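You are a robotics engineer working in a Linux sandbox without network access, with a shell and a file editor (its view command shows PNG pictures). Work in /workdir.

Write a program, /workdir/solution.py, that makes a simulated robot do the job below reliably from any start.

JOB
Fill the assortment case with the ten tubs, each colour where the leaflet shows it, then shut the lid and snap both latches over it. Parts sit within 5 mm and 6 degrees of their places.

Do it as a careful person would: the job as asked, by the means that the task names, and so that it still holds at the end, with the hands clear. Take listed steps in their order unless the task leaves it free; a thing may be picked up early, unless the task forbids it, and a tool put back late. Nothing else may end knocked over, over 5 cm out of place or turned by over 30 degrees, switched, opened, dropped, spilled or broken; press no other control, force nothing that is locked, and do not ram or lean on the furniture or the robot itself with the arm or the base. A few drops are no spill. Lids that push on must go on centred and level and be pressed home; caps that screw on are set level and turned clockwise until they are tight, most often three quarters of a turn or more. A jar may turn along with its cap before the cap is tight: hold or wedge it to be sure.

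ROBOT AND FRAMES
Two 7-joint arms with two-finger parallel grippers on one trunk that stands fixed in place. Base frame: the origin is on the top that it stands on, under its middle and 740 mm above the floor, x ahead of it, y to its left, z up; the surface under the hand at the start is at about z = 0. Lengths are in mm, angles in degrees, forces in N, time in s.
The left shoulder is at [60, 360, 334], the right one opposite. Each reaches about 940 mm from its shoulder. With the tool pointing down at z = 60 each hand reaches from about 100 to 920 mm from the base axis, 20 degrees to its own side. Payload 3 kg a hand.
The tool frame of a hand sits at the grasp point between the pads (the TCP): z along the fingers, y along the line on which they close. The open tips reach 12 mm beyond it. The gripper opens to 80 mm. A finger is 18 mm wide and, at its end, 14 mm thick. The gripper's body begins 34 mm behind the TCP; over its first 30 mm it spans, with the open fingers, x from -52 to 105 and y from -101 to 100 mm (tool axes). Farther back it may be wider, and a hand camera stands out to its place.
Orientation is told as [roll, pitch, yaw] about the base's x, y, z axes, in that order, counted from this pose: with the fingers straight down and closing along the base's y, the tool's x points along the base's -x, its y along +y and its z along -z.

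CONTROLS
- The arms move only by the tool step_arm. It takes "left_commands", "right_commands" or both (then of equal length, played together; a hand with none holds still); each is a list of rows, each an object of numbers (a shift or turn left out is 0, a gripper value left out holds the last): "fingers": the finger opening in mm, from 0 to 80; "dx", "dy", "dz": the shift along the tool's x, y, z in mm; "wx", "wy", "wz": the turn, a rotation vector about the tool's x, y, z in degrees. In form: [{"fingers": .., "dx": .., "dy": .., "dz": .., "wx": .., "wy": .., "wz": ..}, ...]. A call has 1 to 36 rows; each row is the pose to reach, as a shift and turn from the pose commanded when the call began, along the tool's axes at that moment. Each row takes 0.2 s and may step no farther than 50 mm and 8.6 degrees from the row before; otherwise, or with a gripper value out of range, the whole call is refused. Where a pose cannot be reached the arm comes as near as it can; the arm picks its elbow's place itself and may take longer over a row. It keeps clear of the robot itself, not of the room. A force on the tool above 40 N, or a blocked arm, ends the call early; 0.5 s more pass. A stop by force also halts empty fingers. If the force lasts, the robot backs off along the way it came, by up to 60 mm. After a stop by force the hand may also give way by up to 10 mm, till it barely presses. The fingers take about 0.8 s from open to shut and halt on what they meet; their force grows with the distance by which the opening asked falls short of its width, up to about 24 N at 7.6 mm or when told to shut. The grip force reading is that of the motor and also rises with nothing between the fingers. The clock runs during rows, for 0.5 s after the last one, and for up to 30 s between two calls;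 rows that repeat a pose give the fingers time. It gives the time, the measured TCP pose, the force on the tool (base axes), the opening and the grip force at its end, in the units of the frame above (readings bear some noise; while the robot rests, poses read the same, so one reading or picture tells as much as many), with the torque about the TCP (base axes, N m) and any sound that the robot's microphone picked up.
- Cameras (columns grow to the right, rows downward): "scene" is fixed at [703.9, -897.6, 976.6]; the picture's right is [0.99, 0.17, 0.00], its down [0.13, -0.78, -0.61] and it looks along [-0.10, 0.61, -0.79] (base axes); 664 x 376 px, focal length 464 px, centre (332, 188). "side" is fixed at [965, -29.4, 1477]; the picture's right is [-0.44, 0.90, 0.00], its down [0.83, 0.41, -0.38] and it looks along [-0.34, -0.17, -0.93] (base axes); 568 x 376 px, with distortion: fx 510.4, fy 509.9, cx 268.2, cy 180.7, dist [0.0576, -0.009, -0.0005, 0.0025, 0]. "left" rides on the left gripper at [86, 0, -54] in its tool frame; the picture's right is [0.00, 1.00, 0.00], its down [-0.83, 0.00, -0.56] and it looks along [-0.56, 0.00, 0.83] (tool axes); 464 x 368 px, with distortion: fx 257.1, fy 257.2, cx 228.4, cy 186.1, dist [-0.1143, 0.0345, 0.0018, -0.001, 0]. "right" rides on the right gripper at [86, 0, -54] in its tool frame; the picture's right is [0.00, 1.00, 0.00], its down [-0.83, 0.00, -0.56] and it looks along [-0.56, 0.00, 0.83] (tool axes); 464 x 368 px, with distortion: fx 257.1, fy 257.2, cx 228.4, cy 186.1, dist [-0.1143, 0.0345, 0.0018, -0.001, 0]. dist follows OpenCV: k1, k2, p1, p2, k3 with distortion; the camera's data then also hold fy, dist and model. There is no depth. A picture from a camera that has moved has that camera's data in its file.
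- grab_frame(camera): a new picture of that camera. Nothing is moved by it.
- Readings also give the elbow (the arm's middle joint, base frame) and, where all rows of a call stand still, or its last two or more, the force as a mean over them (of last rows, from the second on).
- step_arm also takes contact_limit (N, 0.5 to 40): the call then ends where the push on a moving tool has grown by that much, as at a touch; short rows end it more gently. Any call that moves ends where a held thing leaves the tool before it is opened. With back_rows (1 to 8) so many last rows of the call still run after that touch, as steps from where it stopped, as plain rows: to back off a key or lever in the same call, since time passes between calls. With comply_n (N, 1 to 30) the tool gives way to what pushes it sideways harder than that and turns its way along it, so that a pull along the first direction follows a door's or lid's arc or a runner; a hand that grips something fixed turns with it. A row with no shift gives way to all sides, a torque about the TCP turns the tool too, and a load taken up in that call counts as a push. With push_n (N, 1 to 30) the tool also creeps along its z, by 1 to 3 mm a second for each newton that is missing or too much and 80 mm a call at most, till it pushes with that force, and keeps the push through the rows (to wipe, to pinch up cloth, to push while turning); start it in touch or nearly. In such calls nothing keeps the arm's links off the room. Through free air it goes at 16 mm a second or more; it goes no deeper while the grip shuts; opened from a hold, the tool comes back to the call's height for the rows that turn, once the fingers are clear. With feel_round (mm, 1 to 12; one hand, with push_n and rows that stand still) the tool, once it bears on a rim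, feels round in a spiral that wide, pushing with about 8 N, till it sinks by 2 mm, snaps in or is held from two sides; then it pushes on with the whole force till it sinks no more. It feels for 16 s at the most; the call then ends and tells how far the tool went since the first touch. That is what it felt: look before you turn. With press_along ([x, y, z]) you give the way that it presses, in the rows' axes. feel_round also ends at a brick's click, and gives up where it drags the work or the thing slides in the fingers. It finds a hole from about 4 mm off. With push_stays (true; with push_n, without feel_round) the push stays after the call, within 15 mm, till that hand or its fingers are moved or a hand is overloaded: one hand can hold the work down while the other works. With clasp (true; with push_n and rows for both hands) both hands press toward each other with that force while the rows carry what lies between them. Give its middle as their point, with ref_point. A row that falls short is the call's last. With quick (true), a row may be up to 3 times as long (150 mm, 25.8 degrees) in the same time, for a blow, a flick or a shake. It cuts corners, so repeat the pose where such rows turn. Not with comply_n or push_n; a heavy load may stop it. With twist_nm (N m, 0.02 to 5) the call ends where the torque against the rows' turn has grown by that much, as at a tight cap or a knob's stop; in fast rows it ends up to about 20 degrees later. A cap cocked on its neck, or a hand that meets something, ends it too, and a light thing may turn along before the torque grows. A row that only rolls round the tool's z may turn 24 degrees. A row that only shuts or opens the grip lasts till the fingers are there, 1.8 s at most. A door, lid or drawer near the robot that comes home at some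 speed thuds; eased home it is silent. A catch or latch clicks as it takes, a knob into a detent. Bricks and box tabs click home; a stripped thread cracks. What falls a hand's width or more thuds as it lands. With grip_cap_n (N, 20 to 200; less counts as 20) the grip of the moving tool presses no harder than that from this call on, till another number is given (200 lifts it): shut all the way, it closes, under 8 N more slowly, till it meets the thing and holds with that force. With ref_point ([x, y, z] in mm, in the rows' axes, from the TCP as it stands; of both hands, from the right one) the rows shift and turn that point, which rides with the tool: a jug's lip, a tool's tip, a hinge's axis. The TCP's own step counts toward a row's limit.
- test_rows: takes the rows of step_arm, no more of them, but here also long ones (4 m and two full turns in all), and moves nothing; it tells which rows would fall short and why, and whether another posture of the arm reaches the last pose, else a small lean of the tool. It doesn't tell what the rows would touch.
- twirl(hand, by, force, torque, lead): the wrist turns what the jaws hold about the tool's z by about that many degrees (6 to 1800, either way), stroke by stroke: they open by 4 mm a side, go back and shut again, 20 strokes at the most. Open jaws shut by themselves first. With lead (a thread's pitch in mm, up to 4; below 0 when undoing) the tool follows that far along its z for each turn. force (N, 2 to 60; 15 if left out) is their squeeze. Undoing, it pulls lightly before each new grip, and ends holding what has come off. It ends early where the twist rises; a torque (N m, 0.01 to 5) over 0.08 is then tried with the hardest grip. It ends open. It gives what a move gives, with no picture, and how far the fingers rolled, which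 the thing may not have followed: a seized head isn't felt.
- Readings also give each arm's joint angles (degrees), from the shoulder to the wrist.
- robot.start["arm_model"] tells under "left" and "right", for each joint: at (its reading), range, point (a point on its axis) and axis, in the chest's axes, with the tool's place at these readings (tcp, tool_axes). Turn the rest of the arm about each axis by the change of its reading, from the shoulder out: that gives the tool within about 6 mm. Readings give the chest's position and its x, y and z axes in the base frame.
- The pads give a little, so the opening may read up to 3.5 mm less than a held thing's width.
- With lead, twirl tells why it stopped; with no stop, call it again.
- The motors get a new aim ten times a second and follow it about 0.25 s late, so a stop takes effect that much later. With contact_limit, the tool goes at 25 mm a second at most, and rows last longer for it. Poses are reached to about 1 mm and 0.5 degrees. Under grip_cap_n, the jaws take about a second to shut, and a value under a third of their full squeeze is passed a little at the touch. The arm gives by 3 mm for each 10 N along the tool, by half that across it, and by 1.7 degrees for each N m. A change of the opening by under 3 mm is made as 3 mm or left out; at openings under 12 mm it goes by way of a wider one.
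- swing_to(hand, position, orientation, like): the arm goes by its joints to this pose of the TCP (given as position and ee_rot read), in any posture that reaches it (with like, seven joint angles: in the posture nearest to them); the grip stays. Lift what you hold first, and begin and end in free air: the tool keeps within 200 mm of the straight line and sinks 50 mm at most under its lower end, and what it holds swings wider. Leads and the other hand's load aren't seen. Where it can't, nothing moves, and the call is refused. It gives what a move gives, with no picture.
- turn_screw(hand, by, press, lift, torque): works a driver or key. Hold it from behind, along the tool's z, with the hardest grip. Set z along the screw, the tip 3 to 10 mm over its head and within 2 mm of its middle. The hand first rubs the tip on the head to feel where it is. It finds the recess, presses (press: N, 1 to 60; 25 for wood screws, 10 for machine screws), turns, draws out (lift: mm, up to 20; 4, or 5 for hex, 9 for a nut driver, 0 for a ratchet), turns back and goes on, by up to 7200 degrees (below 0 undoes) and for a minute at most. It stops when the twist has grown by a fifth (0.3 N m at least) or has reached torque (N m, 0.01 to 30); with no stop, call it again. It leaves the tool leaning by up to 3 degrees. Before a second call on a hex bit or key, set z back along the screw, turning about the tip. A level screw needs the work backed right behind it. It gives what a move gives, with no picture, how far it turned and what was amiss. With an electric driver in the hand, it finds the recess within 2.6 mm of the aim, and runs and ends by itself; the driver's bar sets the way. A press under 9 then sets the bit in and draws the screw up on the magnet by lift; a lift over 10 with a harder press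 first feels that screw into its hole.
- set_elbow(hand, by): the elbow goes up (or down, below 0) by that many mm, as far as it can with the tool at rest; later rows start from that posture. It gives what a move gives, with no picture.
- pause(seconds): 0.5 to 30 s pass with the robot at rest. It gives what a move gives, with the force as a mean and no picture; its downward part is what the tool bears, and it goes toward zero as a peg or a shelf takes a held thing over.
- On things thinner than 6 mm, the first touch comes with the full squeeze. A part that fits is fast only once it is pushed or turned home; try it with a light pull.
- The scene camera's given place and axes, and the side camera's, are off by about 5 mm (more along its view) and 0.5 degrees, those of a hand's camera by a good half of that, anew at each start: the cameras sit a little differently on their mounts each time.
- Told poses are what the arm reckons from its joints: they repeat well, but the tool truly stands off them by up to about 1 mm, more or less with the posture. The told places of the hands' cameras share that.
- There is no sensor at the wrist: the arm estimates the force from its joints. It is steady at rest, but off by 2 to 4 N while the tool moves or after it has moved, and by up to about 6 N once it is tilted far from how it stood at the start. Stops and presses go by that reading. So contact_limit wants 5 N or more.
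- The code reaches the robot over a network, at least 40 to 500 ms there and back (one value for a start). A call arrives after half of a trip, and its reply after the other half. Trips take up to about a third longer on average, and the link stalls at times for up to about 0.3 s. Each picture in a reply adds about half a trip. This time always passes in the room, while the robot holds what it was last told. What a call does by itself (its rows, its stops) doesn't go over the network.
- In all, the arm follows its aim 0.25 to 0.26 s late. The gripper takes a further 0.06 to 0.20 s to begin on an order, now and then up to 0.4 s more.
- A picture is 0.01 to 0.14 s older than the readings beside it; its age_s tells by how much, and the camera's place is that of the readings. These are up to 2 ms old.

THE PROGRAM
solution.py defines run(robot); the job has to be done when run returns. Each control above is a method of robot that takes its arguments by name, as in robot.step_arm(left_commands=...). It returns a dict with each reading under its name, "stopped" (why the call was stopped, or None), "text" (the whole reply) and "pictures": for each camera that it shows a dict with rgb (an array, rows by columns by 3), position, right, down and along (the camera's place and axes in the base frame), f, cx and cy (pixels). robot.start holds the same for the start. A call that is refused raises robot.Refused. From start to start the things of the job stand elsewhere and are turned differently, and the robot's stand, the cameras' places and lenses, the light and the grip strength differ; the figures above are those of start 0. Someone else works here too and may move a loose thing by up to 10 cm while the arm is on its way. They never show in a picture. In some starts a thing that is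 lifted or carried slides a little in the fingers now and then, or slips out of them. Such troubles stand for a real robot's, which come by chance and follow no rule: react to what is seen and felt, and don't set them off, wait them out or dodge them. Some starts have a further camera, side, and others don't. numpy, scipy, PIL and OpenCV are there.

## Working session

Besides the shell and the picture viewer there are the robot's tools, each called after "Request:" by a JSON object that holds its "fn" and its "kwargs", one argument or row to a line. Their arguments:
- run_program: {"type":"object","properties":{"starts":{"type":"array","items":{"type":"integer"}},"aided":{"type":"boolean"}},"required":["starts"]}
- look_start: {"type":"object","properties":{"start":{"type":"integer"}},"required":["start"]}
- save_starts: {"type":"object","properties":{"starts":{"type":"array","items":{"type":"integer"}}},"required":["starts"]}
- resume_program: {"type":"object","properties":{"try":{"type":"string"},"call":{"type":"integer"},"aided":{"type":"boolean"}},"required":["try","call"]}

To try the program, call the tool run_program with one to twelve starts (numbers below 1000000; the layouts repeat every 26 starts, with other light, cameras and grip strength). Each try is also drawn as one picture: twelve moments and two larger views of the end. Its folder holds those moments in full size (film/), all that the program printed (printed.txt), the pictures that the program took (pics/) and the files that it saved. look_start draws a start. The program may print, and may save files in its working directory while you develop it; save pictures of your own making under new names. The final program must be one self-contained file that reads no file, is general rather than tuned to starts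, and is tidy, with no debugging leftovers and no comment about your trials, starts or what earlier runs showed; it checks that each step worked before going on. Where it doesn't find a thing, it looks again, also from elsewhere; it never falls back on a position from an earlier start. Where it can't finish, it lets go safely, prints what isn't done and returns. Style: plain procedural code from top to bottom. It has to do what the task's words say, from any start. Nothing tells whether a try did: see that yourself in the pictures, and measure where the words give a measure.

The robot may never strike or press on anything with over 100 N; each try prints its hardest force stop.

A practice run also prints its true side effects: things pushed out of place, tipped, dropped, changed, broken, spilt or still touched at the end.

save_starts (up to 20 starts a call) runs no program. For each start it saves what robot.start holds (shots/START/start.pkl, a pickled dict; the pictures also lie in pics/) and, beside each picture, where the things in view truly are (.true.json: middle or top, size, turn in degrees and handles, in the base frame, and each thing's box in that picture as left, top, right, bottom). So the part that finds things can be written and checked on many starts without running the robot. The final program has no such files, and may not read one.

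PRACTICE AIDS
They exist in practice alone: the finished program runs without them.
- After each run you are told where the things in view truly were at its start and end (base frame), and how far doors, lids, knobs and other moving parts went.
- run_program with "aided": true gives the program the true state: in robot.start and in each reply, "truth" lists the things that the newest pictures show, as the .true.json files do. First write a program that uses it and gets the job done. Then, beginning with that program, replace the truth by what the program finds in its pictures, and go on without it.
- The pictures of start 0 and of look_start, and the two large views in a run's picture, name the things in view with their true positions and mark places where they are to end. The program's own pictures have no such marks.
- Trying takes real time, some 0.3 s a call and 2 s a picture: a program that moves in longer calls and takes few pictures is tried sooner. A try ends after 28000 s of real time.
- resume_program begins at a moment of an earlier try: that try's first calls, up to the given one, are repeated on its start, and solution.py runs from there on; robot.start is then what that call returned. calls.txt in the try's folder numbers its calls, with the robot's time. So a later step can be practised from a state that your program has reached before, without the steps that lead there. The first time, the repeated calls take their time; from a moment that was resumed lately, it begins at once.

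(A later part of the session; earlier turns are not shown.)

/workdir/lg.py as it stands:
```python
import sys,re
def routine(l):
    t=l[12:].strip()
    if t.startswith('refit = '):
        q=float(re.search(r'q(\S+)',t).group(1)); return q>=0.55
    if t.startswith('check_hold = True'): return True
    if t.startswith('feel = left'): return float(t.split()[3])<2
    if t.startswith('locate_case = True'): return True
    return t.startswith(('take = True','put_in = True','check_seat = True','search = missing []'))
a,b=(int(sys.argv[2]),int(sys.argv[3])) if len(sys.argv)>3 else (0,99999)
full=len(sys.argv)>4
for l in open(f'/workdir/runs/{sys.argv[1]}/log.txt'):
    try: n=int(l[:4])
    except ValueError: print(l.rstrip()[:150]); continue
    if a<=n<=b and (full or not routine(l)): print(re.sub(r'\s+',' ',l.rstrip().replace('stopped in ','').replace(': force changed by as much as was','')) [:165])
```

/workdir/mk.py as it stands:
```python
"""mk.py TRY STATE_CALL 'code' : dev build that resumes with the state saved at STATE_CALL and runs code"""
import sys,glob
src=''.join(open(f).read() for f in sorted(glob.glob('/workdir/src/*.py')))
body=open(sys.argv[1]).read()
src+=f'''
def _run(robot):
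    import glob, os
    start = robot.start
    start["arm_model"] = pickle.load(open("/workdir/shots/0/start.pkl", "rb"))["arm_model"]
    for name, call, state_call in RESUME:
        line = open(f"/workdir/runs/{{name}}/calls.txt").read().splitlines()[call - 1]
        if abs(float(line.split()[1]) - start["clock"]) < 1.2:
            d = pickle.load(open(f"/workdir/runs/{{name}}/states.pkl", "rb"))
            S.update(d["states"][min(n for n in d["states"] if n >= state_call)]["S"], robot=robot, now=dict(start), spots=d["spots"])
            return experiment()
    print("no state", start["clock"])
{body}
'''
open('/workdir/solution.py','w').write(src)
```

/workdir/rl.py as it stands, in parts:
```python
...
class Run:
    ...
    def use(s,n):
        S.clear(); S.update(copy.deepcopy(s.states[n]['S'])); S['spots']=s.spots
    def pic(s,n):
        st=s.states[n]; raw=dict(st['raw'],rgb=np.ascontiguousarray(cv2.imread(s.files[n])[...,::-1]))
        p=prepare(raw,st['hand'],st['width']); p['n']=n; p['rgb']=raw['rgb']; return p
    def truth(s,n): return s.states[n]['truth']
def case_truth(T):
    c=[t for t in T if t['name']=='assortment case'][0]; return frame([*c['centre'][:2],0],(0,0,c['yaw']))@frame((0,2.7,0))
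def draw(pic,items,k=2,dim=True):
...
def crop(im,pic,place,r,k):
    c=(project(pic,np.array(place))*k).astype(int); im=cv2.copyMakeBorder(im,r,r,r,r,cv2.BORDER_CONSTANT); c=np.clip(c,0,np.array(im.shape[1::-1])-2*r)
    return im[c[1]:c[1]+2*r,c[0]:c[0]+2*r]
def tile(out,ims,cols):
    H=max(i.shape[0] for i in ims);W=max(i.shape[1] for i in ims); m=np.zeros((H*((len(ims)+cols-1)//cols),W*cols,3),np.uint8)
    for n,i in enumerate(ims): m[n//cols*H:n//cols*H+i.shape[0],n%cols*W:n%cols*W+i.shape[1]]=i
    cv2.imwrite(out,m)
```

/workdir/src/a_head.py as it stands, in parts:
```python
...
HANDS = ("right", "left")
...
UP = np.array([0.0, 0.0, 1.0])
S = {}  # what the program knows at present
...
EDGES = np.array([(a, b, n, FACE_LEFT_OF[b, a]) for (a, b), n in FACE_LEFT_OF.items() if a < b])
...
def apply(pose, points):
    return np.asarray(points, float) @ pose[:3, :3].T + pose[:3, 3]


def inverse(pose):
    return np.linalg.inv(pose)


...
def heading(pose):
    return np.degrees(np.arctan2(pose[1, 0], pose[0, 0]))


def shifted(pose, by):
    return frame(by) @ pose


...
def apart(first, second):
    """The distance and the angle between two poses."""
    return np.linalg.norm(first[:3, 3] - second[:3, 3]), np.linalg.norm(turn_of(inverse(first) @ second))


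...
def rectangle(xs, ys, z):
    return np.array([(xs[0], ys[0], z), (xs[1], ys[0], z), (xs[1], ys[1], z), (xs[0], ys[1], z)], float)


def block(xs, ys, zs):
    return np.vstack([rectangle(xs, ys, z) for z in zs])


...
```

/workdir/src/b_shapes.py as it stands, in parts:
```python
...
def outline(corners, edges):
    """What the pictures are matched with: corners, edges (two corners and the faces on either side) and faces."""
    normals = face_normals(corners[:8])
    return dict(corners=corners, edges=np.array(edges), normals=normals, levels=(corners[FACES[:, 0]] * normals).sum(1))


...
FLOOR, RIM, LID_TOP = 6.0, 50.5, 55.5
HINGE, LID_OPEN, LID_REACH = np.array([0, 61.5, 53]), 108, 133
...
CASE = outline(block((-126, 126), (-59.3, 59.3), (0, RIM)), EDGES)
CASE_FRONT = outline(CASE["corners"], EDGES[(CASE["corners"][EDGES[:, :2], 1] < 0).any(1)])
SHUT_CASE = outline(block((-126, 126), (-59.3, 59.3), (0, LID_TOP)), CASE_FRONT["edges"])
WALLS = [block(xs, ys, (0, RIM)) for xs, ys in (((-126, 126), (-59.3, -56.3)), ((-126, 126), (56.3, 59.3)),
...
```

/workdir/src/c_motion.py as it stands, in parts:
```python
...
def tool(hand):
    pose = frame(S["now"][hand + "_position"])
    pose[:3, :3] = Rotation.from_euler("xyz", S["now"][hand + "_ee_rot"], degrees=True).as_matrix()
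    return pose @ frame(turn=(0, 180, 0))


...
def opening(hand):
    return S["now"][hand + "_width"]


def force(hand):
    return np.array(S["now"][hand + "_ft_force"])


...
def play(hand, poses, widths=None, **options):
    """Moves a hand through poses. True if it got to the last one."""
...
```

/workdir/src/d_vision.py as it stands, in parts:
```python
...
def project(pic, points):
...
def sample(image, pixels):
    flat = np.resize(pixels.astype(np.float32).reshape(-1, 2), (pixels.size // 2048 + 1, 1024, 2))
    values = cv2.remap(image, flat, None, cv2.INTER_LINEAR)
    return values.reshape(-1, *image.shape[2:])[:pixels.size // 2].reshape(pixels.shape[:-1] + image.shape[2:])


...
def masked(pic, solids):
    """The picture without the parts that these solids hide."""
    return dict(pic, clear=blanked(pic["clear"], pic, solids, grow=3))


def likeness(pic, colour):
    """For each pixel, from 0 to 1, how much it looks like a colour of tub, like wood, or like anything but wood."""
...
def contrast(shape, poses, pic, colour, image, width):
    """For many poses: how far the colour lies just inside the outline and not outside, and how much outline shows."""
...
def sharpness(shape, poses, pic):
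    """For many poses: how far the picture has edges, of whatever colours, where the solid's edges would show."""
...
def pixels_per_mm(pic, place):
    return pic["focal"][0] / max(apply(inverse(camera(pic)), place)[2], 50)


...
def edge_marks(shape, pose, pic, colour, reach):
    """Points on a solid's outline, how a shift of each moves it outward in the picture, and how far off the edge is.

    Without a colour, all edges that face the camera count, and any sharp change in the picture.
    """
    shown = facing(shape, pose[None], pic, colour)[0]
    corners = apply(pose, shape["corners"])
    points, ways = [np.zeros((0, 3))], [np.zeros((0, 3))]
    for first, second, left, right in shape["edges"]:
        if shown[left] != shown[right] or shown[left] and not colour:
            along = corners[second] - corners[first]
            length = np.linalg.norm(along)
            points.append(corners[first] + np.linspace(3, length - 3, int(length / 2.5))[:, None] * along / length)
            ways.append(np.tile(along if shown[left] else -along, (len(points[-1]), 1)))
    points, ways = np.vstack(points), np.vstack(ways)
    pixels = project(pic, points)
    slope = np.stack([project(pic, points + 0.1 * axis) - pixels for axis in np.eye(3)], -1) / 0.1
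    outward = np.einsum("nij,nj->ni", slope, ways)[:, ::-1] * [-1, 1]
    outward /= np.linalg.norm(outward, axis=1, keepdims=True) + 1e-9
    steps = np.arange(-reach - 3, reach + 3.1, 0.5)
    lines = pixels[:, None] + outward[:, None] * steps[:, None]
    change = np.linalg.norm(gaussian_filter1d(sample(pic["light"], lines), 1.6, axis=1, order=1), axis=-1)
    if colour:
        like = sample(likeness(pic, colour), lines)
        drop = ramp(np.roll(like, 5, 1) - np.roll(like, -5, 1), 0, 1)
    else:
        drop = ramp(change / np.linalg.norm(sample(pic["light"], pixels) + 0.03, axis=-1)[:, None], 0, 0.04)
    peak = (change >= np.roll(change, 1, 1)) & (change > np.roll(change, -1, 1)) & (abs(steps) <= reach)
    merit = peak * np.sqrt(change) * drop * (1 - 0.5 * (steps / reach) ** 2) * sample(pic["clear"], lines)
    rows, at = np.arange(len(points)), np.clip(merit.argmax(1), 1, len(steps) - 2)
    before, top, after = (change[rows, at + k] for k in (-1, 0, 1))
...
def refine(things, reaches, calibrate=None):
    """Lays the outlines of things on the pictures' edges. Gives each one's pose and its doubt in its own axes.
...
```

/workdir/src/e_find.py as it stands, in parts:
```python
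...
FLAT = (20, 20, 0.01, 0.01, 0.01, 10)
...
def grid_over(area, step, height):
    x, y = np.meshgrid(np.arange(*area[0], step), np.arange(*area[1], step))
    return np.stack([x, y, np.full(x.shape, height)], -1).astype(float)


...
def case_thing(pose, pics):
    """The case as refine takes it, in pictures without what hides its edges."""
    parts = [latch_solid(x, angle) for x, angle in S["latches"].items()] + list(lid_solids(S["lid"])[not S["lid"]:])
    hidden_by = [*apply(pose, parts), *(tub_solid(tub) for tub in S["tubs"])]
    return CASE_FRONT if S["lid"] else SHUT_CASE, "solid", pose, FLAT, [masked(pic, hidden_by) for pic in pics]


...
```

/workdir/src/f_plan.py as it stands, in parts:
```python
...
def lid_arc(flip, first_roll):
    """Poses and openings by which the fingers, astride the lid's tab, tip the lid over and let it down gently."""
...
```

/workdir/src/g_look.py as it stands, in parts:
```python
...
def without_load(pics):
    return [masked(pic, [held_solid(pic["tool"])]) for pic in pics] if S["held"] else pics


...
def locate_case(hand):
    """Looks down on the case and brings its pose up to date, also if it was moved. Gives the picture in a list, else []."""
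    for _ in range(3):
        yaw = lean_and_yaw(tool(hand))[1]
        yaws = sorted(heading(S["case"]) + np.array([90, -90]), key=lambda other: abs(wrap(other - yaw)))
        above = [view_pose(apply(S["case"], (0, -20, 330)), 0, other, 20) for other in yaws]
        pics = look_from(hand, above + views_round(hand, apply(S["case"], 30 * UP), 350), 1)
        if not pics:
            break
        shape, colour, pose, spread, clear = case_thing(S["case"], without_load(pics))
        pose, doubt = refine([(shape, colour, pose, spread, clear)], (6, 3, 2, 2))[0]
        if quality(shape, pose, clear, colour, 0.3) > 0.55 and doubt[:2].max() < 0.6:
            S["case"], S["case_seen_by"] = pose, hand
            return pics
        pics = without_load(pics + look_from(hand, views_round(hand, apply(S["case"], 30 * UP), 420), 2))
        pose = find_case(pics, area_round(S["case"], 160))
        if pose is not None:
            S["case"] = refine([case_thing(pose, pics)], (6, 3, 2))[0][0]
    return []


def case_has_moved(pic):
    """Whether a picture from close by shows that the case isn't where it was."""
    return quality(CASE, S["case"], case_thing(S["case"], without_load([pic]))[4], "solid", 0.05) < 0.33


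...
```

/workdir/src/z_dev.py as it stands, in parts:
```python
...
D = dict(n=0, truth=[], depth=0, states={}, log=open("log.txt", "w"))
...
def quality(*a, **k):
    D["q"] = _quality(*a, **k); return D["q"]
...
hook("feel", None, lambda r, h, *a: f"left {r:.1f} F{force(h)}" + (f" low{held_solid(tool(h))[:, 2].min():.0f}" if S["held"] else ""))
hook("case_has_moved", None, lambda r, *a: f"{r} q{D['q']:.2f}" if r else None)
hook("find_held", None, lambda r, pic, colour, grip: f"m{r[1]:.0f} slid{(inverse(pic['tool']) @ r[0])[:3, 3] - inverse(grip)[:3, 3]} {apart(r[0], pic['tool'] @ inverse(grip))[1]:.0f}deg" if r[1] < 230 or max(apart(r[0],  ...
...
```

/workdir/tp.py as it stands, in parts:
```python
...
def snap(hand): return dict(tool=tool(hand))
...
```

```bash
cd /workdir; grep -H "case_has_moved\|SHORT\|check_hold = False" runs/017_start*/log.txt | sed 's/runs\/017_start//; s/\/log.txt://; s/  */ /g; s/clock.*//' | cut -c1-110; python3 lg.py 017_start45 0 608 | grep -v "VETO\|move_tub.*cost[0-9] \|move_tub.*cost1[0-9] " | cut -c1-140 | head -70
```

```text
36 109 155s case_has_moved = True q0.24
37 160 278s case_has_moved = True q0.00
38 114 163s case_has_moved = True q0.20
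38 142 206s case_has_moved = True q0.16
38 202 287s case_has_moved = True q0.25
38 230 323s case_has_moved = True q0.32
38 482 698s SHORT right 6.0 [ 18.4 24.7 -7.6 130.1 45.5 29.4 -179.5] 
38 522 760s SHORT right 6.5 [ -5.8 32.2 29.2 127.4 7.4 17.5 -166.7] 
39 165 244s case_has_moved = True q0.00
39 249 372s case_has_moved = True q0.25
40 83 119s case_has_moved = True q0.15
40 172 255s case_has_moved = True q0.12
41 78 123s case_has_moved = True q0.23
41 111 180s case_has_moved = True q-0.15
41 139 227s case_has_moved = True q0.12
41 216 348s check_hold = False w53.3 est[-9.2 0. 11.8] true[-8.2 -0.1 14.8]
41 219 351s check_hold = False w53.3 est[-9.2 0. 11.8] true[-8.9 0.6 14.1]
41 304 484s case_has_moved = True q0.31
41 482 778s SHORT right 8.9 [-12.6 38.5 28.8 108.8 -21.8 57.1 -76.4] 
42 104 149s case_has_moved = True q0.18
42 145 203s case_has_moved = True q0.23
42 390 560s SHORT left 9.2 [ 63.1 50.5 -20.8 86.7 21.9 46.8 -68.2] 
42 416 601s SHORT left 7.2 [ 78.8 34.7 -24.1 117.4 25.9 32.6 -67. ] 
43 114 166s case_has_moved = True q0.12
43 165 235s case_has_moved = True q0.23
43 192 264s case_has_moved = True q0.31
43 439 641s SHORT right 6.5 [ -3.4 26.4 16.1 130.1 -16.8 25.4 -63.4] 
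44 74 120s case_has_moved = True q0.15
44 256 377s check_hold = False w52.9 est[ 0.5 -0.1 35.8] true[ 0.2 -1.4 37.4]
44 646 968s SHORT right 7.4 [ 19.3 24.9 -6.2 131.7 6.2 23.4 -173. ] 
44 738 1129s SHORT left 7.9 [ 39.7 41.3 1.6 102.5 28.1 27.2 -163.7] 
45 148 206s case_has_moved = True q0.12
45 197 266s case_has_moved = True q0.12
45 227 304s case_has_moved = True q0.28
46 70 94s case_has_moved = True q0.27
46 99 134s case_has_moved = True q0.25
46 413 548s SHORT right 6.8 [ -17.7 32. 27.8 124.6 8.8 26. -154.8] 
46 457 611s SHORT right 6.7 [ 24. 32.4 2.4 117.7 35.5 26.7 -186.8] 
 2 3s sweep (530, 0)
 53 68s survey = True case [ 485.2 -226.5] -46.7 err[ 0.4 -0.1] 0.3 eye [array([-1.6, -0. , -2.5, -0.1, 0. , -0.1]), array([ 3. , 2.1, -3.2,
 53 68s move_tub orange [ 464.4 -621.1 31.4] tilt12 err[-0.6 -0.1 0.4] tilt12 right cost37 w55 at[ 0. 0. 23.] -> [-82. 28.]
 60 81s swing right [ 63.1 20.1 -108.8 118.4 26.9 79.5 -2.9] -> [ 61.5 21.2 -107.7 118.1 28. 80.2 -3.6]
 60 87s travel = FAILED right [ 465.4 -646.3 151.8] at [ 465.5 -646. 360.1] [ 61.5 21.2 -107.7 118.1 28. 80.2 -3.6]
 60 87s take = False w80.0
 60 87s move_tub orange [ 464.4 -621.1 31.4] tilt12 err[-0.6 -0.1 0.4] tilt12 right cost43 w55 at[ 0. 0. 23.] -> [-82. 28.]
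 65 92s swing right [ 63. 20.1 -108.7 118.4 27. 79.5 -183. ] -> [ 64. 19.6 -109.3 118.6 26.5 78.9 -182.6]
 65 97s travel = FAILED right [ 465.4 -646.3 151.8] at [ 465.5 -646.2 360. ] [ 64. 19.6 -109.3 118.6 26.5 78.9 -182.6]
 65 97s take = False w80.0
 65 97s move_tub orange [ 464.4 -621.1 31.4] tilt12 err[-0.6 -0.1 0.4] tilt12 right cost55 w55 at[10. 0. 23.] -> [-82. 28.]
 68 101s swing right [-96. 30.5 68.3 92.9 -9. 99.8 27.5] -> [-93.3 28.2 64. 92.6 -6.5 99.5 25.3]
 68 107s travel = FAILED right [ 491.9 -679.6 138.5] at [ 492.2 -679.6 360. ] [-93.3 28.2 64. 92.6 -6.5 99.5 25.3]
 68 107s take = False w80.0
 68 107s move_tub orange [ 464.4 -621.1 31.4] tilt12 err[-0.6 -0.1 0.4] tilt12 right cost59 w55 at[-10. 0. 23.] -> [-82. 28.]
 78 112s swing right [-143.3 52.6 120.6 138.6 -49. 67.9 -123.1] -> [-141.4 55. 119.9 138.3 -51. 69.7 -121.8]
 85 116s travel = FAILED right [ 438.7 -610.6 153.4] at [ 439. -610.5 360.5] [-141.4 55. 119.9 138.3 -51. 69.7 -121.8]
 85 116s take = False w80.0
 88 122s refit = q0.15 moved[ 0.4 -6.9 -9.8][-3.8 -6.6 5.5] orange [ 459. -623.5 21. ] tilt4 err[-36. 40.5 -1. ] tilt0
 88 122s take = False w71.2
 88 122s search_near [ 464.4 -621.1 31.4]
 97 133s search_near = missing [] orange [ 519. -689.6 20.9] tilt0 err[-1. -0.6 -1.1] tilt0
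 97 133s move_tub orange [ 519. -689.6 20.9] tilt0 err[-1. -0.6 -1.1] tilt0 right cost36 w55 at[ 0. 0. 23.] -> [-82. 28.]
 100 138s swing right [ 44.5 34.9 -94.2 110.3 35.6 75.5 -12.7] -> [ 44.4 32.7 -92.9 110.2 33.5 74.5 -11.1]
 117 169s travel = FAILED right [ 515.9 -197.4 249.8] at [ 434.4 -162.3 142.6] [112.1 6.6 -73.8 152.7 100.3 8.2 -12.1]
 117 169s travel = FAILED right [ 425.2 -282.9 249.8] at [ 434.4 -162.3 142.6] [112.1 6.6 -73.8 152.7 100.3 8.2 -12.1]
 117 169s travel = FAILED right [ 416.6 -226.4 281. ] at [ 434.4 -162.3 142.6] [112.1 6.6 -73.8 152.7 100.3 8.2 -12.1]
 117 169s travel = FAILED right [ 485.1 -294.9 281. ] at [ 434.4 -162.3 142.6] [112.1 6.6 -73.8 152.7 100.3 8.2 -12.1]
 117 169s travel = FAILED right [ 553.6 -226.4 281. ] at [ 434.4 -162.3 142.6] [112.1 6.6 -73.8 152.7 100.3 8.2 -12.1]
 130 178s swing right [ 35.7 10.8 13.6 100.7 -3.2 69. -41.4] -> [ 36.3 10.9 12.9 100.7 -2.9 68.6 -41.6]
 148 206s case_has_moved = True q0.12
 171 226s swing right [ 39.8 -49.1 -30.5 157.8 -17.4 49.7 -198.9] -> [ 40.7 -49.1 -31.4 157.7 -18.5 49.6 -198. ]
 182 241s swing right [37. 21.3 1.4 84.3 5.9 80.4 39.4] -> [37.7 21.4 0.6 84.3 6.2 80.2 39.2]
 197 266s case_has_moved = True q0.12
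 227 304s case_has_moved = True q0.28
 279 355s swing right [ 3.7 1.8 -10.8 110.3 -1. 78.3 -6.4] -> [ 18.3 2.1 -25.5 110.1 -0.7 78.2 -6.7]
 296 378s STOP row 6 (right hand): force changed by as much as
 296 380s feel = left 23.7 F[0.6 0.3 2.2] low54
 358 456s move_tub blue [492.5 -31.1 32.5] tilt1 err[-0.5 -0.1 -1.5] tilt0 left cost22 w40 at[ 0. 10. 17.] -> [-20.5 28. ]
 371 471s swing left [ -15.7 17.2 59.3 101.2 -6.3 74. -105.6] -> [ -14.9 17. 58.4 101.2 -6.1 73.8 -105.9]
 378 476s travel = FAILED left [516.6 -20.3 148.2] at [516.5 -20.6 359.6] [ -14.9 17. 58.4 101.2 -6.1 73.8 -105.9]
 378 476s take = False w80.0
 378 476s move_tub blue [492.5 -31.1 32.5] tilt1 err[-0.5 -0.1 -1.5] tilt0 right cost29 w40 at[ 0. 10. 17.] -> [-20.5 28. ]
 400 517s REFUSED swing_to it found no way there; nothing moved
 403 518s REFUSED swing_to it found no way there; nothing moved
 406 520s REFUSED swing_to it found no way there; nothing moved
 410 522s REFUSED swing_to it found no way there; nothing moved
 413 524s REFUSED swing_to it found no way there; nothing moved
 416 525s REFUSED swing_to it found no way there; nothing moved
 419 526s REFUSED swing_to it found no way there; nothing moved
 422 528s REFUSED swing_to it found no way there; nothing moved
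 425 529s REFUSED swing_to it found no way there; nothing moved
 425 529s travel = FAILED right [ 483.7 -199. 107.3] at [ 500.5 -300.5 380. ] [ 11.8 -19.9 -3.7 132.5 -1.4 67.4 -34.9]
 425 529s put_in = False
 425 529s set_down
 430 534s STOP row 16 (right hand): force changed by as much as
 430 538s feel = left 23.1 F[ 0. -0.9 0.1] low11
 432 541s search_near [519.7 90.2 131. ]
 445 560s search_near = missing [] blue [526.1 96.3 32.7] tilt1 err[-0.9 -0.7 -1.3] tilt0
 451 570s swing left [ 52.8 -5.5 -4.9 124.5 -41.8 68.3 -69. ] -> [ 43.1 -5.2 4.5 124.4 -41.3 67.9 -69.5]
 551 688s locate_case = False q0.67 case [ 488.1 -223.5] -46.7 err[0.2 4.1] 0.3
 578 712s locate_case = False q0.66 case [ 488.1 -223.4] -46.7 err[0.2 4.1] 0.3
 584 720s all_seated = True
 604 753s heard thud
 606 756s STOP row 8 (left hand): force changed by as much as w
 606 758s feel = left 7.4 F[0.6 0.7 1.9]
 607 759s lid_height = 54.9
 608 760s shut_lid = True
```

```bash
cd /workdir && cat > a_.py <<'E'
from rl import *
ims=[]
for s,n in ((37,160),(38,114),(39,165),(41,111),(43,165),(46,99)):
    R=Run(f'017_start{s}'); R.use(n); p=R.pic(n)
    q=case_thing(S['case'],without_load([p]))[4][0]; q['rgb']=p['rgb']
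    ims.append(draw(q,[(CASE,S['case'])],k=1))
tile('v/a.png',ims,3)
E
python3 a_.py
```

```text
(no output)
```

View /workdir/v/a.png

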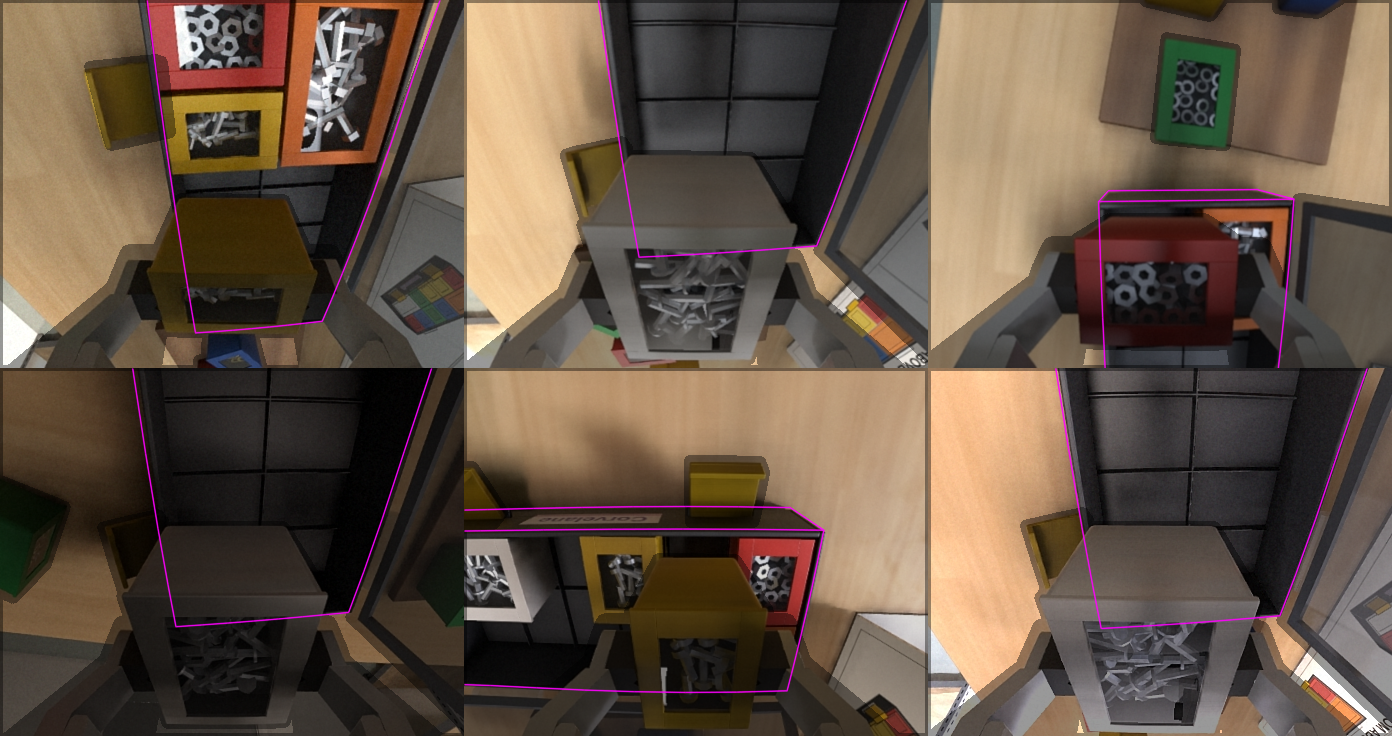

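```bash
cd /workdir && cat > a_.py <<'E'
from rl import *
rng=np.random.default_rng(0); res=[]
def metrics(p):
    q=case_thing(S['case'],without_load([p]))[4][0]; out=[]
    for shape in (CASE,CASE_FRONT):
        for w in (2,5):
            t,seen,whole=contrast(shape,S['case'][None],q,'solid',likeness(q,'solid'),w*pixels_per_mm(q,apply(S['case'],RIM*UP)))
            out.append(t[0]/seen[0] if seen[0]>25 else np.nan)
    pts=apply(S['case'],grid_over(((-120,121),(-52,53)),4,RIM).reshape(-1,3)); px=project(q,pts); c=sample(q['clear'],px)
    out.append(1-(c*sample(likeness(q,'wood'),px)).sum()/(c.sum()+1e-6))
    return out
for s in range(35,47):
    R=Run(f'017_start{s}')
    for n,st in R.states.items():
        h=st['S']['held']
        if h and st['S']['case'] is not None and not st['S']['lid']==0:
            R.use(n); p=R.pic(n); loc=apply(inverse(S['case']),p['tool'][:3,3])
            if abs(loc[0])<135 and abs(loc[1])<60 and loc[2]<135:
                a=metrics(p); c=S['case']; d=rng.uniform(0,2*np.pi); r=rng.uniform(15,100)
                S['case']=shifted(c,r*np.array([np.cos(d),np.sin(d),0])); res.append((a,metrics(p)))
A,B=np.array(res).transpose(1,0,2); print(len(A))
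np.set_printoptions(precision=2)
for k in range(A.shape[1]): print(k,'nan',np.isnan(A[:,k]).sum(),'true',np.sort(A[:,k])[[0,1,2,4,8,16]],'moved',np.nanpercentile(B[:,k],[25,50,75,90]),np.isnan(B[:,k]).sum())
E
python3 a_.py
```

```text
136
0 nan 3 true [-0.11  0.    0.    0.02  0.12  0.19] moved [0.   0.   0.04 0.2 ] 12
1 nan 3 true [-0.28  0.13  0.13  0.14  0.21  0.3 ] moved [0.   0.   0.17 0.4 ] 12
2 nan 4 true [-0.11  0.    0.    0.    0.12  0.2 ] moved [0.   0.   0.04 0.2 ] 15
3 nan 4 true [0.03 0.04 0.12 0.13 0.23 0.31] moved [0.   0.   0.17 0.39] 15
4 nan 0 true [0.82 0.82 0.84 0.87 0.89 0.91] moved [0.63 0.8  0.91 0.95] 0
```

```bash
cd /workdir && python3 - <<'E'
s=open('a_.py').read()
i=s.index('def metrics'); j=s.index('for s in range')
s=s[:i]+'''def metrics(p):
    q=case_thing(S['case'],without_load([p]))[4][0]; out=[]
    corners=rectangle((-124.5,124.5),(-57.8,57.8),RIM)
    rim=apply(S['case'],np.linspace(corners,np.roll(corners,1,0),60).reshape(-1,3)); px=project(q,rim); c=sample(q['clear'],px)
    most=cv2.GaussianBlur(q['light'].max(2),(0,0),1)
    for thr in (0.15,0.25,0.4):
        d=(cv2.erode(most,np.ones((9,9)))<thr).astype(np.float32)
        out.append((c*sample(d,px)).sum()/c.sum() if c.sum()>8 else np.nan)
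    out.append(sharpness(CASE_FRONT,S['case'][None],q)[0])
    pose=refine([(CASE_FRONT,None,S['case'],(2,2,.01,.01,.01,.5),[q])],(7,3))[0][0]
    out.append(sharpness(CASE_FRONT,pose[None],q)[0])
    return out
'''+s[j:]
open('a_.py','w').write(s)
E
python3 a_.py
```

```text
136
0 nan 0 true [0.03 0.23 0.29 0.42 0.57 0.72] moved [0.22 0.42 0.68 0.78] 7
1 nan 0 true [0.53 0.59 0.65 0.76 0.8  0.88] moved [0.3  0.56 0.76 0.85] 7
2 nan 0 true [0.74 0.81 0.86 0.89 0.94 1.  ] moved [0.42 0.67 0.85 0.93] 7
3 nan 0 true [-4.86 18.32 20.25 21.96 30.11 47.84] moved [-34.43  -0.44  20.84  67.08] 0
4 nan 0 true [ 8.43  8.6  23.38 27.88 38.59 55.41] moved [-14.22  11.09  64.94 109.59] 0
```

```bash
cd /workdir && python3 - <<'E'
p='src/g_look.py'; s=open(p).read()
s=s.replace('''    return quality(CASE, S["case"], case_thing(S["case"], without_load([pic]))[4], "solid", 0.05) < 0.33''','''    return sharpness(CASE_FRONT, S["case"][None], case_thing(S["case"], without_load([pic]))[4][0])[0] < 12''')
open(p,'w').write(s)
p='src/z_dev.py'; s=open(p).read()
s=s.replace('''lambda r, *a: f"{r} q{D['q']:.2f}" if r else None''','''lambda r, *a: r or None''')
open(p,'w').write(s)
E
python3 lg.py 017_start45 279 312 full | grep -v VETO| cut -c1-150; grep -h "locate_case" runs/017_start45/log.txt | sed 's/  */ /g' | cut -c1-90 | head -24;  python3 - <<'E'
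import glob,re,numpy as np
for f in sorted(glob.glob('/workdir/runs/017_start*/log.txt')):
    r=[(m[1]=='True',float(m[2]),*map(float,m[3].split()),float(m[4])) for m in re.finditer(r'locate_case = (\w+) q(\S+) case .*err\[(.*)\] (\S+)',open(f).read())]
    r=np.array(r); print(f[23:25],len(r),'false',int((r[:,0]==0).sum()),'qmin',r[:,1].min(),'x',r[:,2].min(),r[:,2].max(),'y',r[:,3].min(),r[:,3].max(),'yaw',r[:,4].min(),r[:,4].max())
E
```

```text
 279 355s swing right [ 3.7 1.8 -10.8 110.3 -1. 78.3 -6.4] -> [ 18.3 2.1 -25.5 110.1 -0.7 78.2 -6.7]
 282 362s refit = q0.97 moved[-0.3 1.3 -0.4][ 0.3 -0.2 0.4] green [ 568.5 -428. 32.7] tilt0 err[ 0.5 -0. -1.3] tilt0
 284 367s feel = left 0.5 F[ 0.4 -0.4 0.5]
 286 372s take = True w39.6
 287 372s check_hold = True w39.6 est[-2.7 0.2 16.3] true[-2.2 0.3 16.2]
 294 376s check_hold = True w39.6 est[-2.8 0.3 16.5] true[-2.9 -0.1 15.6]
 296 378s STOP row 6 (right hand): force changed by as much as
 296 380s feel = left 23.7 F[0.6 0.3 2.2] low54
 300 383s locate_case = True q0.87 case [ 485. -226.2] -46.7 err[0.1 0. ] 0.3
 303 384s check_hold = True w39.6 est[-2.7 0.5 16.6] true[-2. -0.1 15.9]
 305 388s feel = left 0.5 F[0.7 1. 0.2] low30
 307 392s put_in = True
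 311 393s locate_case = True q0.90 case [ 485. -226.4] -46.7 err[ 0.2 -0.1] 0.3
 311 393s refit = q0.91 moved[-0.4 1.2 0.3][-1.2 -2.2 -2.6] green [ 479.3 -259.3 28.3] tilt2 err[-0.7 -1.3 0.3] tilt0
 311 393s check_seat = True
 311 393s move_tub red [ 492.4 -451.1 33.3] tilt1 err[-0.6 -0.1 -0.7] tilt0 right cost14 w40 at[ 0. -10. 17.] -> [102.5 28. ]
 56 77s locate_case = True q0.95 case [ 485.1 -226.4] -46.7 err[ 0.3 -0.1] 0.3
 120 174s locate_case = True q0.99 case [ 484.9 -226.5] -46.7 err[ 0.2 -0.2] 0.3
 152 211s locate_case = True q0.94 case [ 485.1 -226.5] -46.7 err[ 0.3 -0.2] 0.3
 174 234s locate_case = True q0.89 case [ 485.1 -226.7] -46.7 err[ 0.5 -0.2] 0.3
 200 268s locate_case = True q0.94 case [ 484.8 -226.6] -46.7 err[ 0.2 -0.4] 0.3
 212 281s locate_case = True q0.92 case [ 485. -226.2] -46.7 err[ 0.1 -0. ] 0.3
 230 306s locate_case = True q0.93 case [ 485.1 -226.3] -46.7 err[ 0.2 -0. ] 0.3
 241 318s locate_case = True q0.93 case [ 485.2 -226.4] -46.6 err[ 0.4 -0. ] 0.4
 269 351s locate_case = True q0.86 case [ 485.2 -226.4] -46.7 err[ 0.3 -0. ] 0.3
 300 383s locate_case = True q0.87 case [ 485. -226.2] -46.7 err[0.1 0. ] 0.3
 311 393s locate_case = True q0.90 case [ 485. -226.4] -46.7 err[ 0.2 -0.1] 0.3
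 334 424s locate_case = True q0.92 case [ 484.9 -226. ] -46.7 err[-0.2 0.1] 0.3
 358 456s locate_case = True q0.90 case [ 485.1 -226.2] -46.7 err[0.1 0.1] 0.3
 363 468s locate_case = True q0.93 case [ 484.7 -226.5] -46.6 err[ 0.1 -0.4] 0.4
 384 490s locate_case = True q0.93 case [ 485.1 -226.3] -46.7 err[ 0.2 -0. ] 0.3
 448 567s locate_case = True q0.85 case [ 485. -226.7] -46.7 err[ 0.4 -0.4] 0.3
 476 605s locate_case = True q0.86 case [ 486.6 -224.7] -46.4 err[0. 2.2] 0.6
 501 636s locate_case = True q0.64 case [ 486.5 -225.1] -47.6 err[0.2 1.8] -0.6
 551 688s locate_case = False q0.67 case [ 488.1 -223.5] -46.7 err[0.2 4.1] 0.3
 578 712s locate_case = False q0.66 case [ 488.1 -223.4] -46.7 err[0.2 4.1] 0.3
 599 738s locate_case = True q0.68 case [ 487.5 -224.3] -46.7 err[0.3 3.1] 0.3
 614 771s locate_case = True q0.92 case [ 485. -226.4] -46.7 err[ 0.2 -0.1] 0.3
 664 813s locate_case = True q0.87 case [ 485. -226.4] -46.7 err[ 0.2 -0.2] 0.3
 714 849s locate_case = True q0.84 case [ 485.3 -226.4] -46.7 err[0.4 0.1] 0.3
35 42 false 41 qmin nan x 0.0 0.0 y -1.2 -1.2 yaw 0.2 0.2
36 13 false 0 qmin 0.73 x -0.2 0.5 y -0.7 0.3 yaw -0.4 -0.1
37 25 false 8 qmin 0.71 x -0.5 1.5 y -0.8 2.0 yaw -0.6 0.5
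38 20 false 0 qmin 0.55 x -0.6 0.9 y -0.4 3.2 yaw -1.5 0.2
39 19 false 0 qmin 0.6 x -1.1 0.3 y -1.4 0.1 yaw -0.2 0.1
40 27 false 5 qmin 0.65 x -0.4 1.2 y -0.6 0.3 yaw 0.2 0.5
41 20 false 0 qmin 0.74 x -0.8 0.2 y -1.2 1.8 yaw -0.9 0.2
42 19 false 0 qmin 0.67 x -1.8 -0.3 y -0.6 0.8 yaw -0.5 -0.2
43 18 false 0 qmin 0.73 x -0.2 0.5 y -1.1 -0.1 yaw -0.7 -0.1
44 19 false 0 qmin 0.73 x -0.9 1.0 y -0.4 0.7 yaw -0.3 0.4
45 27 false 2 qmin 0.64 x -0.2 0.5 y -0.4 4.1 yaw -0.6 0.6
46 19 false 0 qmin 0.58 x -0.7 1.1 y -0.4 1.4 yaw 0.3 0.6
```

```bash
cd /workdir && python3 - <<'E'
p='src/d_vision.py'; s=open(p).read()
s=s.replace('''    change = np.linalg.norm(gaussian_filter1d(sample(pic["light"], lines), 1.6, axis=1, order=1), axis=-1)
''','''    rise = gaussian_filter1d(sample(pic["light"], lines), 1.6, axis=1, order=1)
    change = np.linalg.norm(rise.clip(0) if colour == "black" else rise, axis=-1)
''')
open(p,'w').write(s)
E
cat > a_.py <<'E'
from rl import *
import re
for s in range(36,47):
    R=Run(f'017_start{s}'); res=[]
    ns=[int(l[:4]) for l in open(R.dir+'/log.txt') if 'locate_case = True' in l]
    for n in ns:
        if n not in R.states: continue
        R.use(n); p=R.pic(n); T=case_truth(R.truth(n)); row=[]
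        if n==ns[0]: good=S['case']
        if not S['latches'][-75]: continue
        for col in ('solid','black'):
            shape,_,pose,spread,clear=case_thing(good,without_load([p]))
            pose,doubt=refine([(shape,col,pose,spread,clear)],(6,3,2,2))[0]; E=inverse(good)@pose
            row+=[E[0,3],E[1,3],heading(E),quality(shape,pose,clear,col,0.3),doubt[:2].max()]
        res.append(row)
    res=np.array(res); np.set_printoptions(precision=2)
    print(s,len(res),'old',abs(res[:,:3]).max(0),res[:,3].min().round(2),res[:,4].max().round(2),'new',abs(res[:,5:8]).max(0),res[:,8].min().round(2),res[:,9].max().round(2))
E
python3 a_.py
```

```text
36 13 old [0.4  0.59 0.49] 0.71 0.19 new [0.51 0.59 0.41] 0.68 0.19
37 17 old [1.03 1.94 1.06] 0.69 0.25 new [1.01 2.65 0.82] 0.7 0.33
38 19 old [1.49 1.28 0.2 ] 0.65 0.23 new [1.12 1.3  0.2 ] 0.61 0.28
39 18 old [0.78 0.86 0.23] 0.62 0.22 new [1.09 0.85 0.24] 0.62 0.31
40 22 old [1.13 1.75 0.19] 0.63 0.23 new [1.23 1.76 0.22] 0.62 0.23
41 19 old [0.62 1.47 0.99] 0.78 0.25 new [0.56 1.73 0.45] 0.85 0.3
42 18 old [1.37 1.1  0.37] 0.64 0.2 new [1.37 1.2  0.37] 0.64 0.24
43 17 old [0.67 0.68 0.09] 0.73 0.21 new [1.07 1.02 0.32] 0.77 0.23
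44 17 old [1.34 0.95 0.27] 0.71 0.28 new [1.33 1.32 0.39] 0.7 0.65
45 25 old [0.57 3.23 0.82] 0.68 0.21 new [0.58 0.72 0.1 ] 0.83 0.23
46 18 old [1.23 0.91 0.36] 0.73 0.23 new [1.16 0.89 0.35] 0.65 0.32
```

```bash
cd /workdir && cat > a_.py <<'E'
from rl import *
ims=[]
for s in (37,41,40,38):
    R=Run(f'017_start{s}'); res=[]
    ns=[int(l[:4]) for l in open(R.dir+'/log.txt') if 'locate_case = True' in l]
    worst=(0,)
    for n in ns:
        if n not in R.states: continue
        R.use(n); p=R.pic(n)
        if n==ns[0]: good=S['case']
        if not S['latches'][-75]: continue
        shape,_,pose,spread,clear=case_thing(good,without_load([p]))
        pose,doubt=refine([(shape,'black',pose,spread,clear)],(6,3,2,2))[0]; E=inverse(good)@pose
        res.append(f"{p['hand'][0]}{E[1,3]:.1f}")
        if abs(E[1,3])>worst[0]:
            q=clear[0]; q['rgb']=p['rgb']; im=draw(q,[(shape,pose)],k=2)
            pts=edge_marks(shape,pose,q,'black',2)[0]
            for u in project(q,pts): cv2.circle(im,tuple(np.round(u*2+.5).astype(int)),1,(0,255,0),-1)
            worst=(abs(E[1,3]),crop(im,q,apply(pose,(0,-20,50)),260,2))
    print(s,*res); ims.append(worst[1])
tile('v/a.png',ims,2)
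E
python3 a_.py
```

```text
37 r-0.9 r-1.0 r-0.6 r-1.0 r-1.0 r-0.7 r-0.6 r-0.7 r-0.5 r-0.8 r-0.7 l-0.6 l-0.6 r-0.8 r-0.4 r-0.8 r-2.7
41 r-0.2 r-0.7 r-1.7 r-0.7 r-1.5 r-0.0 r-0.2 r0.1 r0.1 r-0.4 r-0.1 r0.2 r-0.1 r1.2 l-0.3 l-0.3 r1.2 r-0.1 r-0.6
40 r-0.2 r-0.4 r-0.5 r-1.0 r-0.9 r-1.0 r-1.4 r-0.9 r-1.4 r-1.0 r-1.0 l-1.6 l-1.6 r-1.7 r-1.1 r-1.2 r-1.1 r-1.8 r-1.6 r-1.8 r-1.5 r-1.4
38 r-0.9 r-0.9 r-1.1 r-1.1 r-0.6 r-0.8 r-1.0 r-0.8 r-0.7 r-0.8 r-0.6 r-0.9 r-0.7 r-0.5 l-1.3 l-1.3 r-0.8 r-0.9 r-0.9
```

View /workdir/v/a.png

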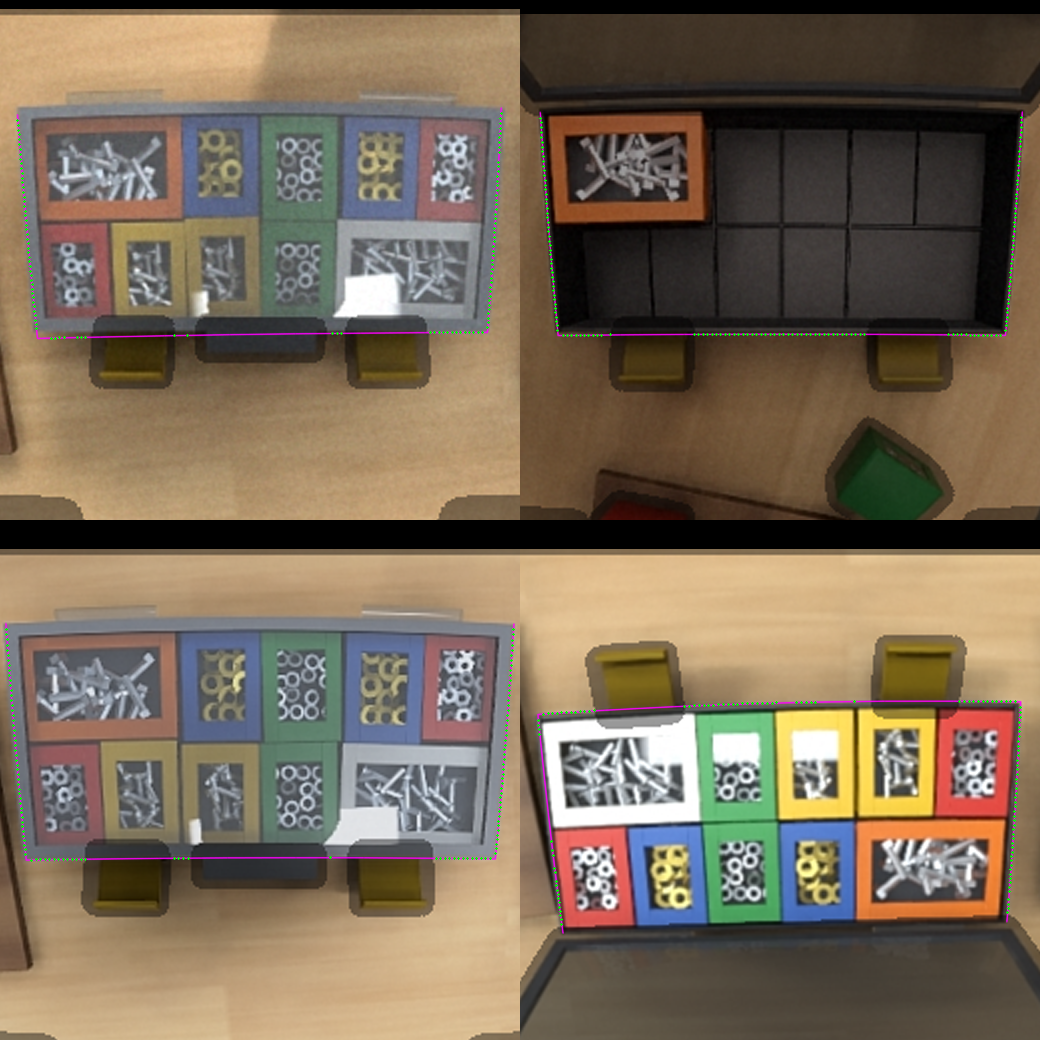

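```bash
cd /workdir && python3 - <<'E'
p='src/b_shapes.py'; s=open(p).read()
s=s.replace('''SHUT_CASE = outline(block((-126, 126), (-59.3, 59.3), (0, LID_TOP)), CASE_FRONT["edges"])''','''SHUT_CASE = outline(np.vstack([CASE["corners"][:4], rectangle((-126.3, 126.3), (-59.8, 60), LID_TOP)]), EDGES)''')
open(p,'w').write(s)
p='src/e_find.py'; s=open(p).read()
s=s.replace('''    return CASE_FRONT if S["lid"] else SHUT_CASE, "solid", pose, FLAT, [masked(pic, hidden_by) for pic in pics]''','''    shape, colour = (CASE_FRONT, "black") if S["lid"] else (SHUT_CASE, "solid")
    return shape, colour, pose, FLAT, [masked(pic, hidden_by) for pic in pics]''')
open(p,'w').write(s)
p='src/d_vision.py'; s=open(p).read()
s=s.replace('''    Without a colour, all edges that face the camera count, and any sharp change in the picture.
''','''    Without a colour, all edges that face the camera count, and any sharp change in the picture.
    A black thing's edges are those at which it gets lighter outward.
''')
open(p,'w').write(s)
E
cat > a_.py <<'E'
from rl import *
for s in range(37,47):
    R=Run(f'017_start{s}'); res=[]; op=[]
    ns=[int(l[:4]) for l in open(R.dir+'/log.txt') if 'locate_case = True' in l]
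    for n in ns:
        if n not in R.states: continue
        R.use(n); p=R.pic(n)
        if n==ns[0]: good=S['case']
        if not S['latches'][-75]: continue
        shape,col,pose,spread,clear=case_thing(good,without_load([p]))
        pose,doubt=refine([(shape,col,pose,spread,clear)],(6,3,2,2))[0]; E=inverse(good)@pose; e=np.array([*E[:2,3],heading(E)])
        if S['lid']: op.append(e)
        else: res.append(f"{p['hand'][0]}{e-np.median(op[-5:],0)} q{quality(shape,pose,clear,col,.3):.2f}")
    print(s,np.median(op,0),*res[:3])
E
python3 a_.py
```

```text
37 [-0.3 -0.7 -0. ] r[-0.1 -0.3  0.2] q0.85 r[ 0.5 -0.7  0. ] q0.64
38 [-0.6 -0.8 -0.1] r[ 1.1 -0.8  0.1] q0.50
39 [-0.2 -0.1 -0.2] r[ 0.3 -1.   0.1] q0.59
40 [-0.3 -1.   0.1] r[ 0.8 -1.3  0.2] q0.58 r[ 0.8 -1.   0.2] q0.61 r[ 0.8 -1.3  0.2] q0.61
41 [ 0.1 -0.1  0. ] r[-0.2 -0.   0.3] q0.85
42 [ 0.5 -0.7  0.3] r[-0.1 -1.2 -0. ] q0.58
43 [-0.  -0.3 -0. ] r[-0.4 -0.3  0.1] q0.77
44 [ 0.3  0.  -0.1] r[ 0.1 -0.6  0. ] q0.57
45 [-0.2 -0.   0.1] r[ 0.  -0.7  0.1] q0.86 r[-0.  -1.1  0.1] q0.86 r[ 0.2 -0.9 -0.1] q0.86
46 [-0.7 -0.2 -0.2] r[ 0.1 -1.7  0.2] q0.84
```

```bash
cd /workdir && sed -i 's/rectangle((-126.3, 126.3), (-59.8, 60), LID_TOP)/rectangle((-126.3, 126.3), (-60.6, 59.3), LID_TOP)/' src/b_shapes.py && sed -i 's/colour, 0.3) > 0.55 and doubt\[:2\].max() < 0.6/colour, 0.3) > 0.42 and doubt[:2].max() < 0.8/' src/g_look.py && for s in 40 41 44 45 38 42 43; do n=$(grep "shut_lid" runs/017_start$s/log.txt | cut -c1-4); echo "== $s"; python3 lg.py 017_start$s $((n-22)) $n full | grep -v "VETO\|refit\|STOP" | tail -6 | cut -c1-100; done; sed -n '422,434p' runs/017_start40/calls.txt
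```

```text
== 40
 424 620s locate_case = True q0.82 case [ 431.3 -233.4] 86.3 err[0.4 0. ] 0.3
 427 628s feel = left 1.3 F[1.7 0.6 0.4]
 428 628s heard thud
 431 642s feel = left 7.3 F[0.2 0.2 2.8]
 432 643s lid_height = 54.8
 433 644s shut_lid = True
== 41
 420 661s locate_case = True q0.95 case [ 505. -164.2] 15.2 err[-0.2 0.2] 0.2
 423 669s feel = left 0.7 F[ 0.9 -0.1 1.5]
 424 669s heard thud
 427 682s feel = left 7.2 F[0.4 0.9 0.8]
 428 684s lid_height = 54.7
 429 685s shut_lid = True
== 44
 600 885s locate_case = True q0.90 case [ 491.5 -174. ] 91.0 err[ 0. -0.2] -0.0
 603 893s feel = left 0.9 F[-0.7 -1.4 2. ]
 604 893s heard thud
 607 907s feel = left 7.1 F[ 1.7 -3.6 5.1]
 608 908s lid_height = 54.6
 609 910s shut_lid = True
== 45
 599 738s locate_case = True q0.68 case [ 487.5 -224.3] -46.7 err[0.3 3.1] 0.3
 602 745s feel = left 0.9 F[2. 1.7 0.8]
 604 753s heard thud
 606 758s feel = left 7.4 F[0.6 0.7 1.9]
 607 759s lid_height = 54.9
 608 760s shut_lid = True
== 38
 443 625s all_seated = True
 446 629s locate_case = True q0.89 case [ 487.3 -173.7] 90.1 err[ 0.3 -0. ] 0.1
 449 637s feel = left 0.4 F[-0.3 -1.4 0.3]
 453 650s feel = left 7.4 F[ 0.4 -1.3 3.1]
 454 652s lid_height = 54.9
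 455 653s shut_lid = True
== 42
 357 506s all_seated = True
 360 508s locate_case = True q0.86 case [ 459.4 -213.3] 167.7 err[-0.8 -0.6] -0.3
 363 516s feel = left 0.7 F[ 0.2 0.8 -0.4]
 367 528s feel = left 7.1 F[ 1.7 -0.4 0.9]
 368 530s lid_height = 54.6
 369 531s shut_lid = True
== 43
 377 538s all_seated = True
 380 540s locate_case = True q0.88 case [ 498.4 -143. ] 0.3 err[ 0.4 -0.7] -0.7
 383 548s feel = left 0.8 F[-2.2 1.5 0.5]
 387 560s feel = left 7.0 F[-0.7 0.5 1. ]
 388 562s lid_height = 54.4
 389 563s shut_lid = True
422 616.6 s test_rows
423 620.0 s step_arm
424 620.2 s grab_frame
425 620.9 s test_rows
426 624.5 s step_arm
427 628.0 s step_arm
428 636.0 s step_arm
429 637.8 s step_arm
430 639.1 s step_arm
431 641.5 s step_arm
432 642.9 s step_arm
433 644.5 s step_arm
434 644.8 s test_rows
```

```bash
cd /workdir && cat > ex2.py <<'E'
RESUME=[("017_start44",603,600),("017_start40",427,424)]
def experiment():
    S["held"]=None
    hand=min(HANDS,key=lambda h:tool(h)[2,3])
    poses,widths=min((lid_arc(f,r) for f in (0,180) for r in (-10,5,20)),key=lambda a:sum(apart(a[0][0],tool(hand))))
    print(hand,apart(poses[0],tool(hand)))
    for a,b in ((0,4),(4,8),(8,12),(12,18),(18,24),(24,27),(27,29),(29,31),(31,33),(33,35)):
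        S["heard"]=""; play(hand,poses[a:b],widths[a:b]); S["robot"].grab_frame(camera="scene")
        t=[t for t in D["truth"] if t["name"]=="case lid"][0]
        print(b,f"cmd {np.interp(b-1,(0,5,11,17,23,28,34),(LID_OPEN,80,40,15,6,2,-2)):.1f}",{k:v for k,v in t.items() if "turn" in k or "ang" in k or k=="at"} or t,opening(hand),force(hand),S["heard"])
        if b in (24,29): snap(hand)
E
python3 mk.py ex2.py
```

```text
(no output)
```

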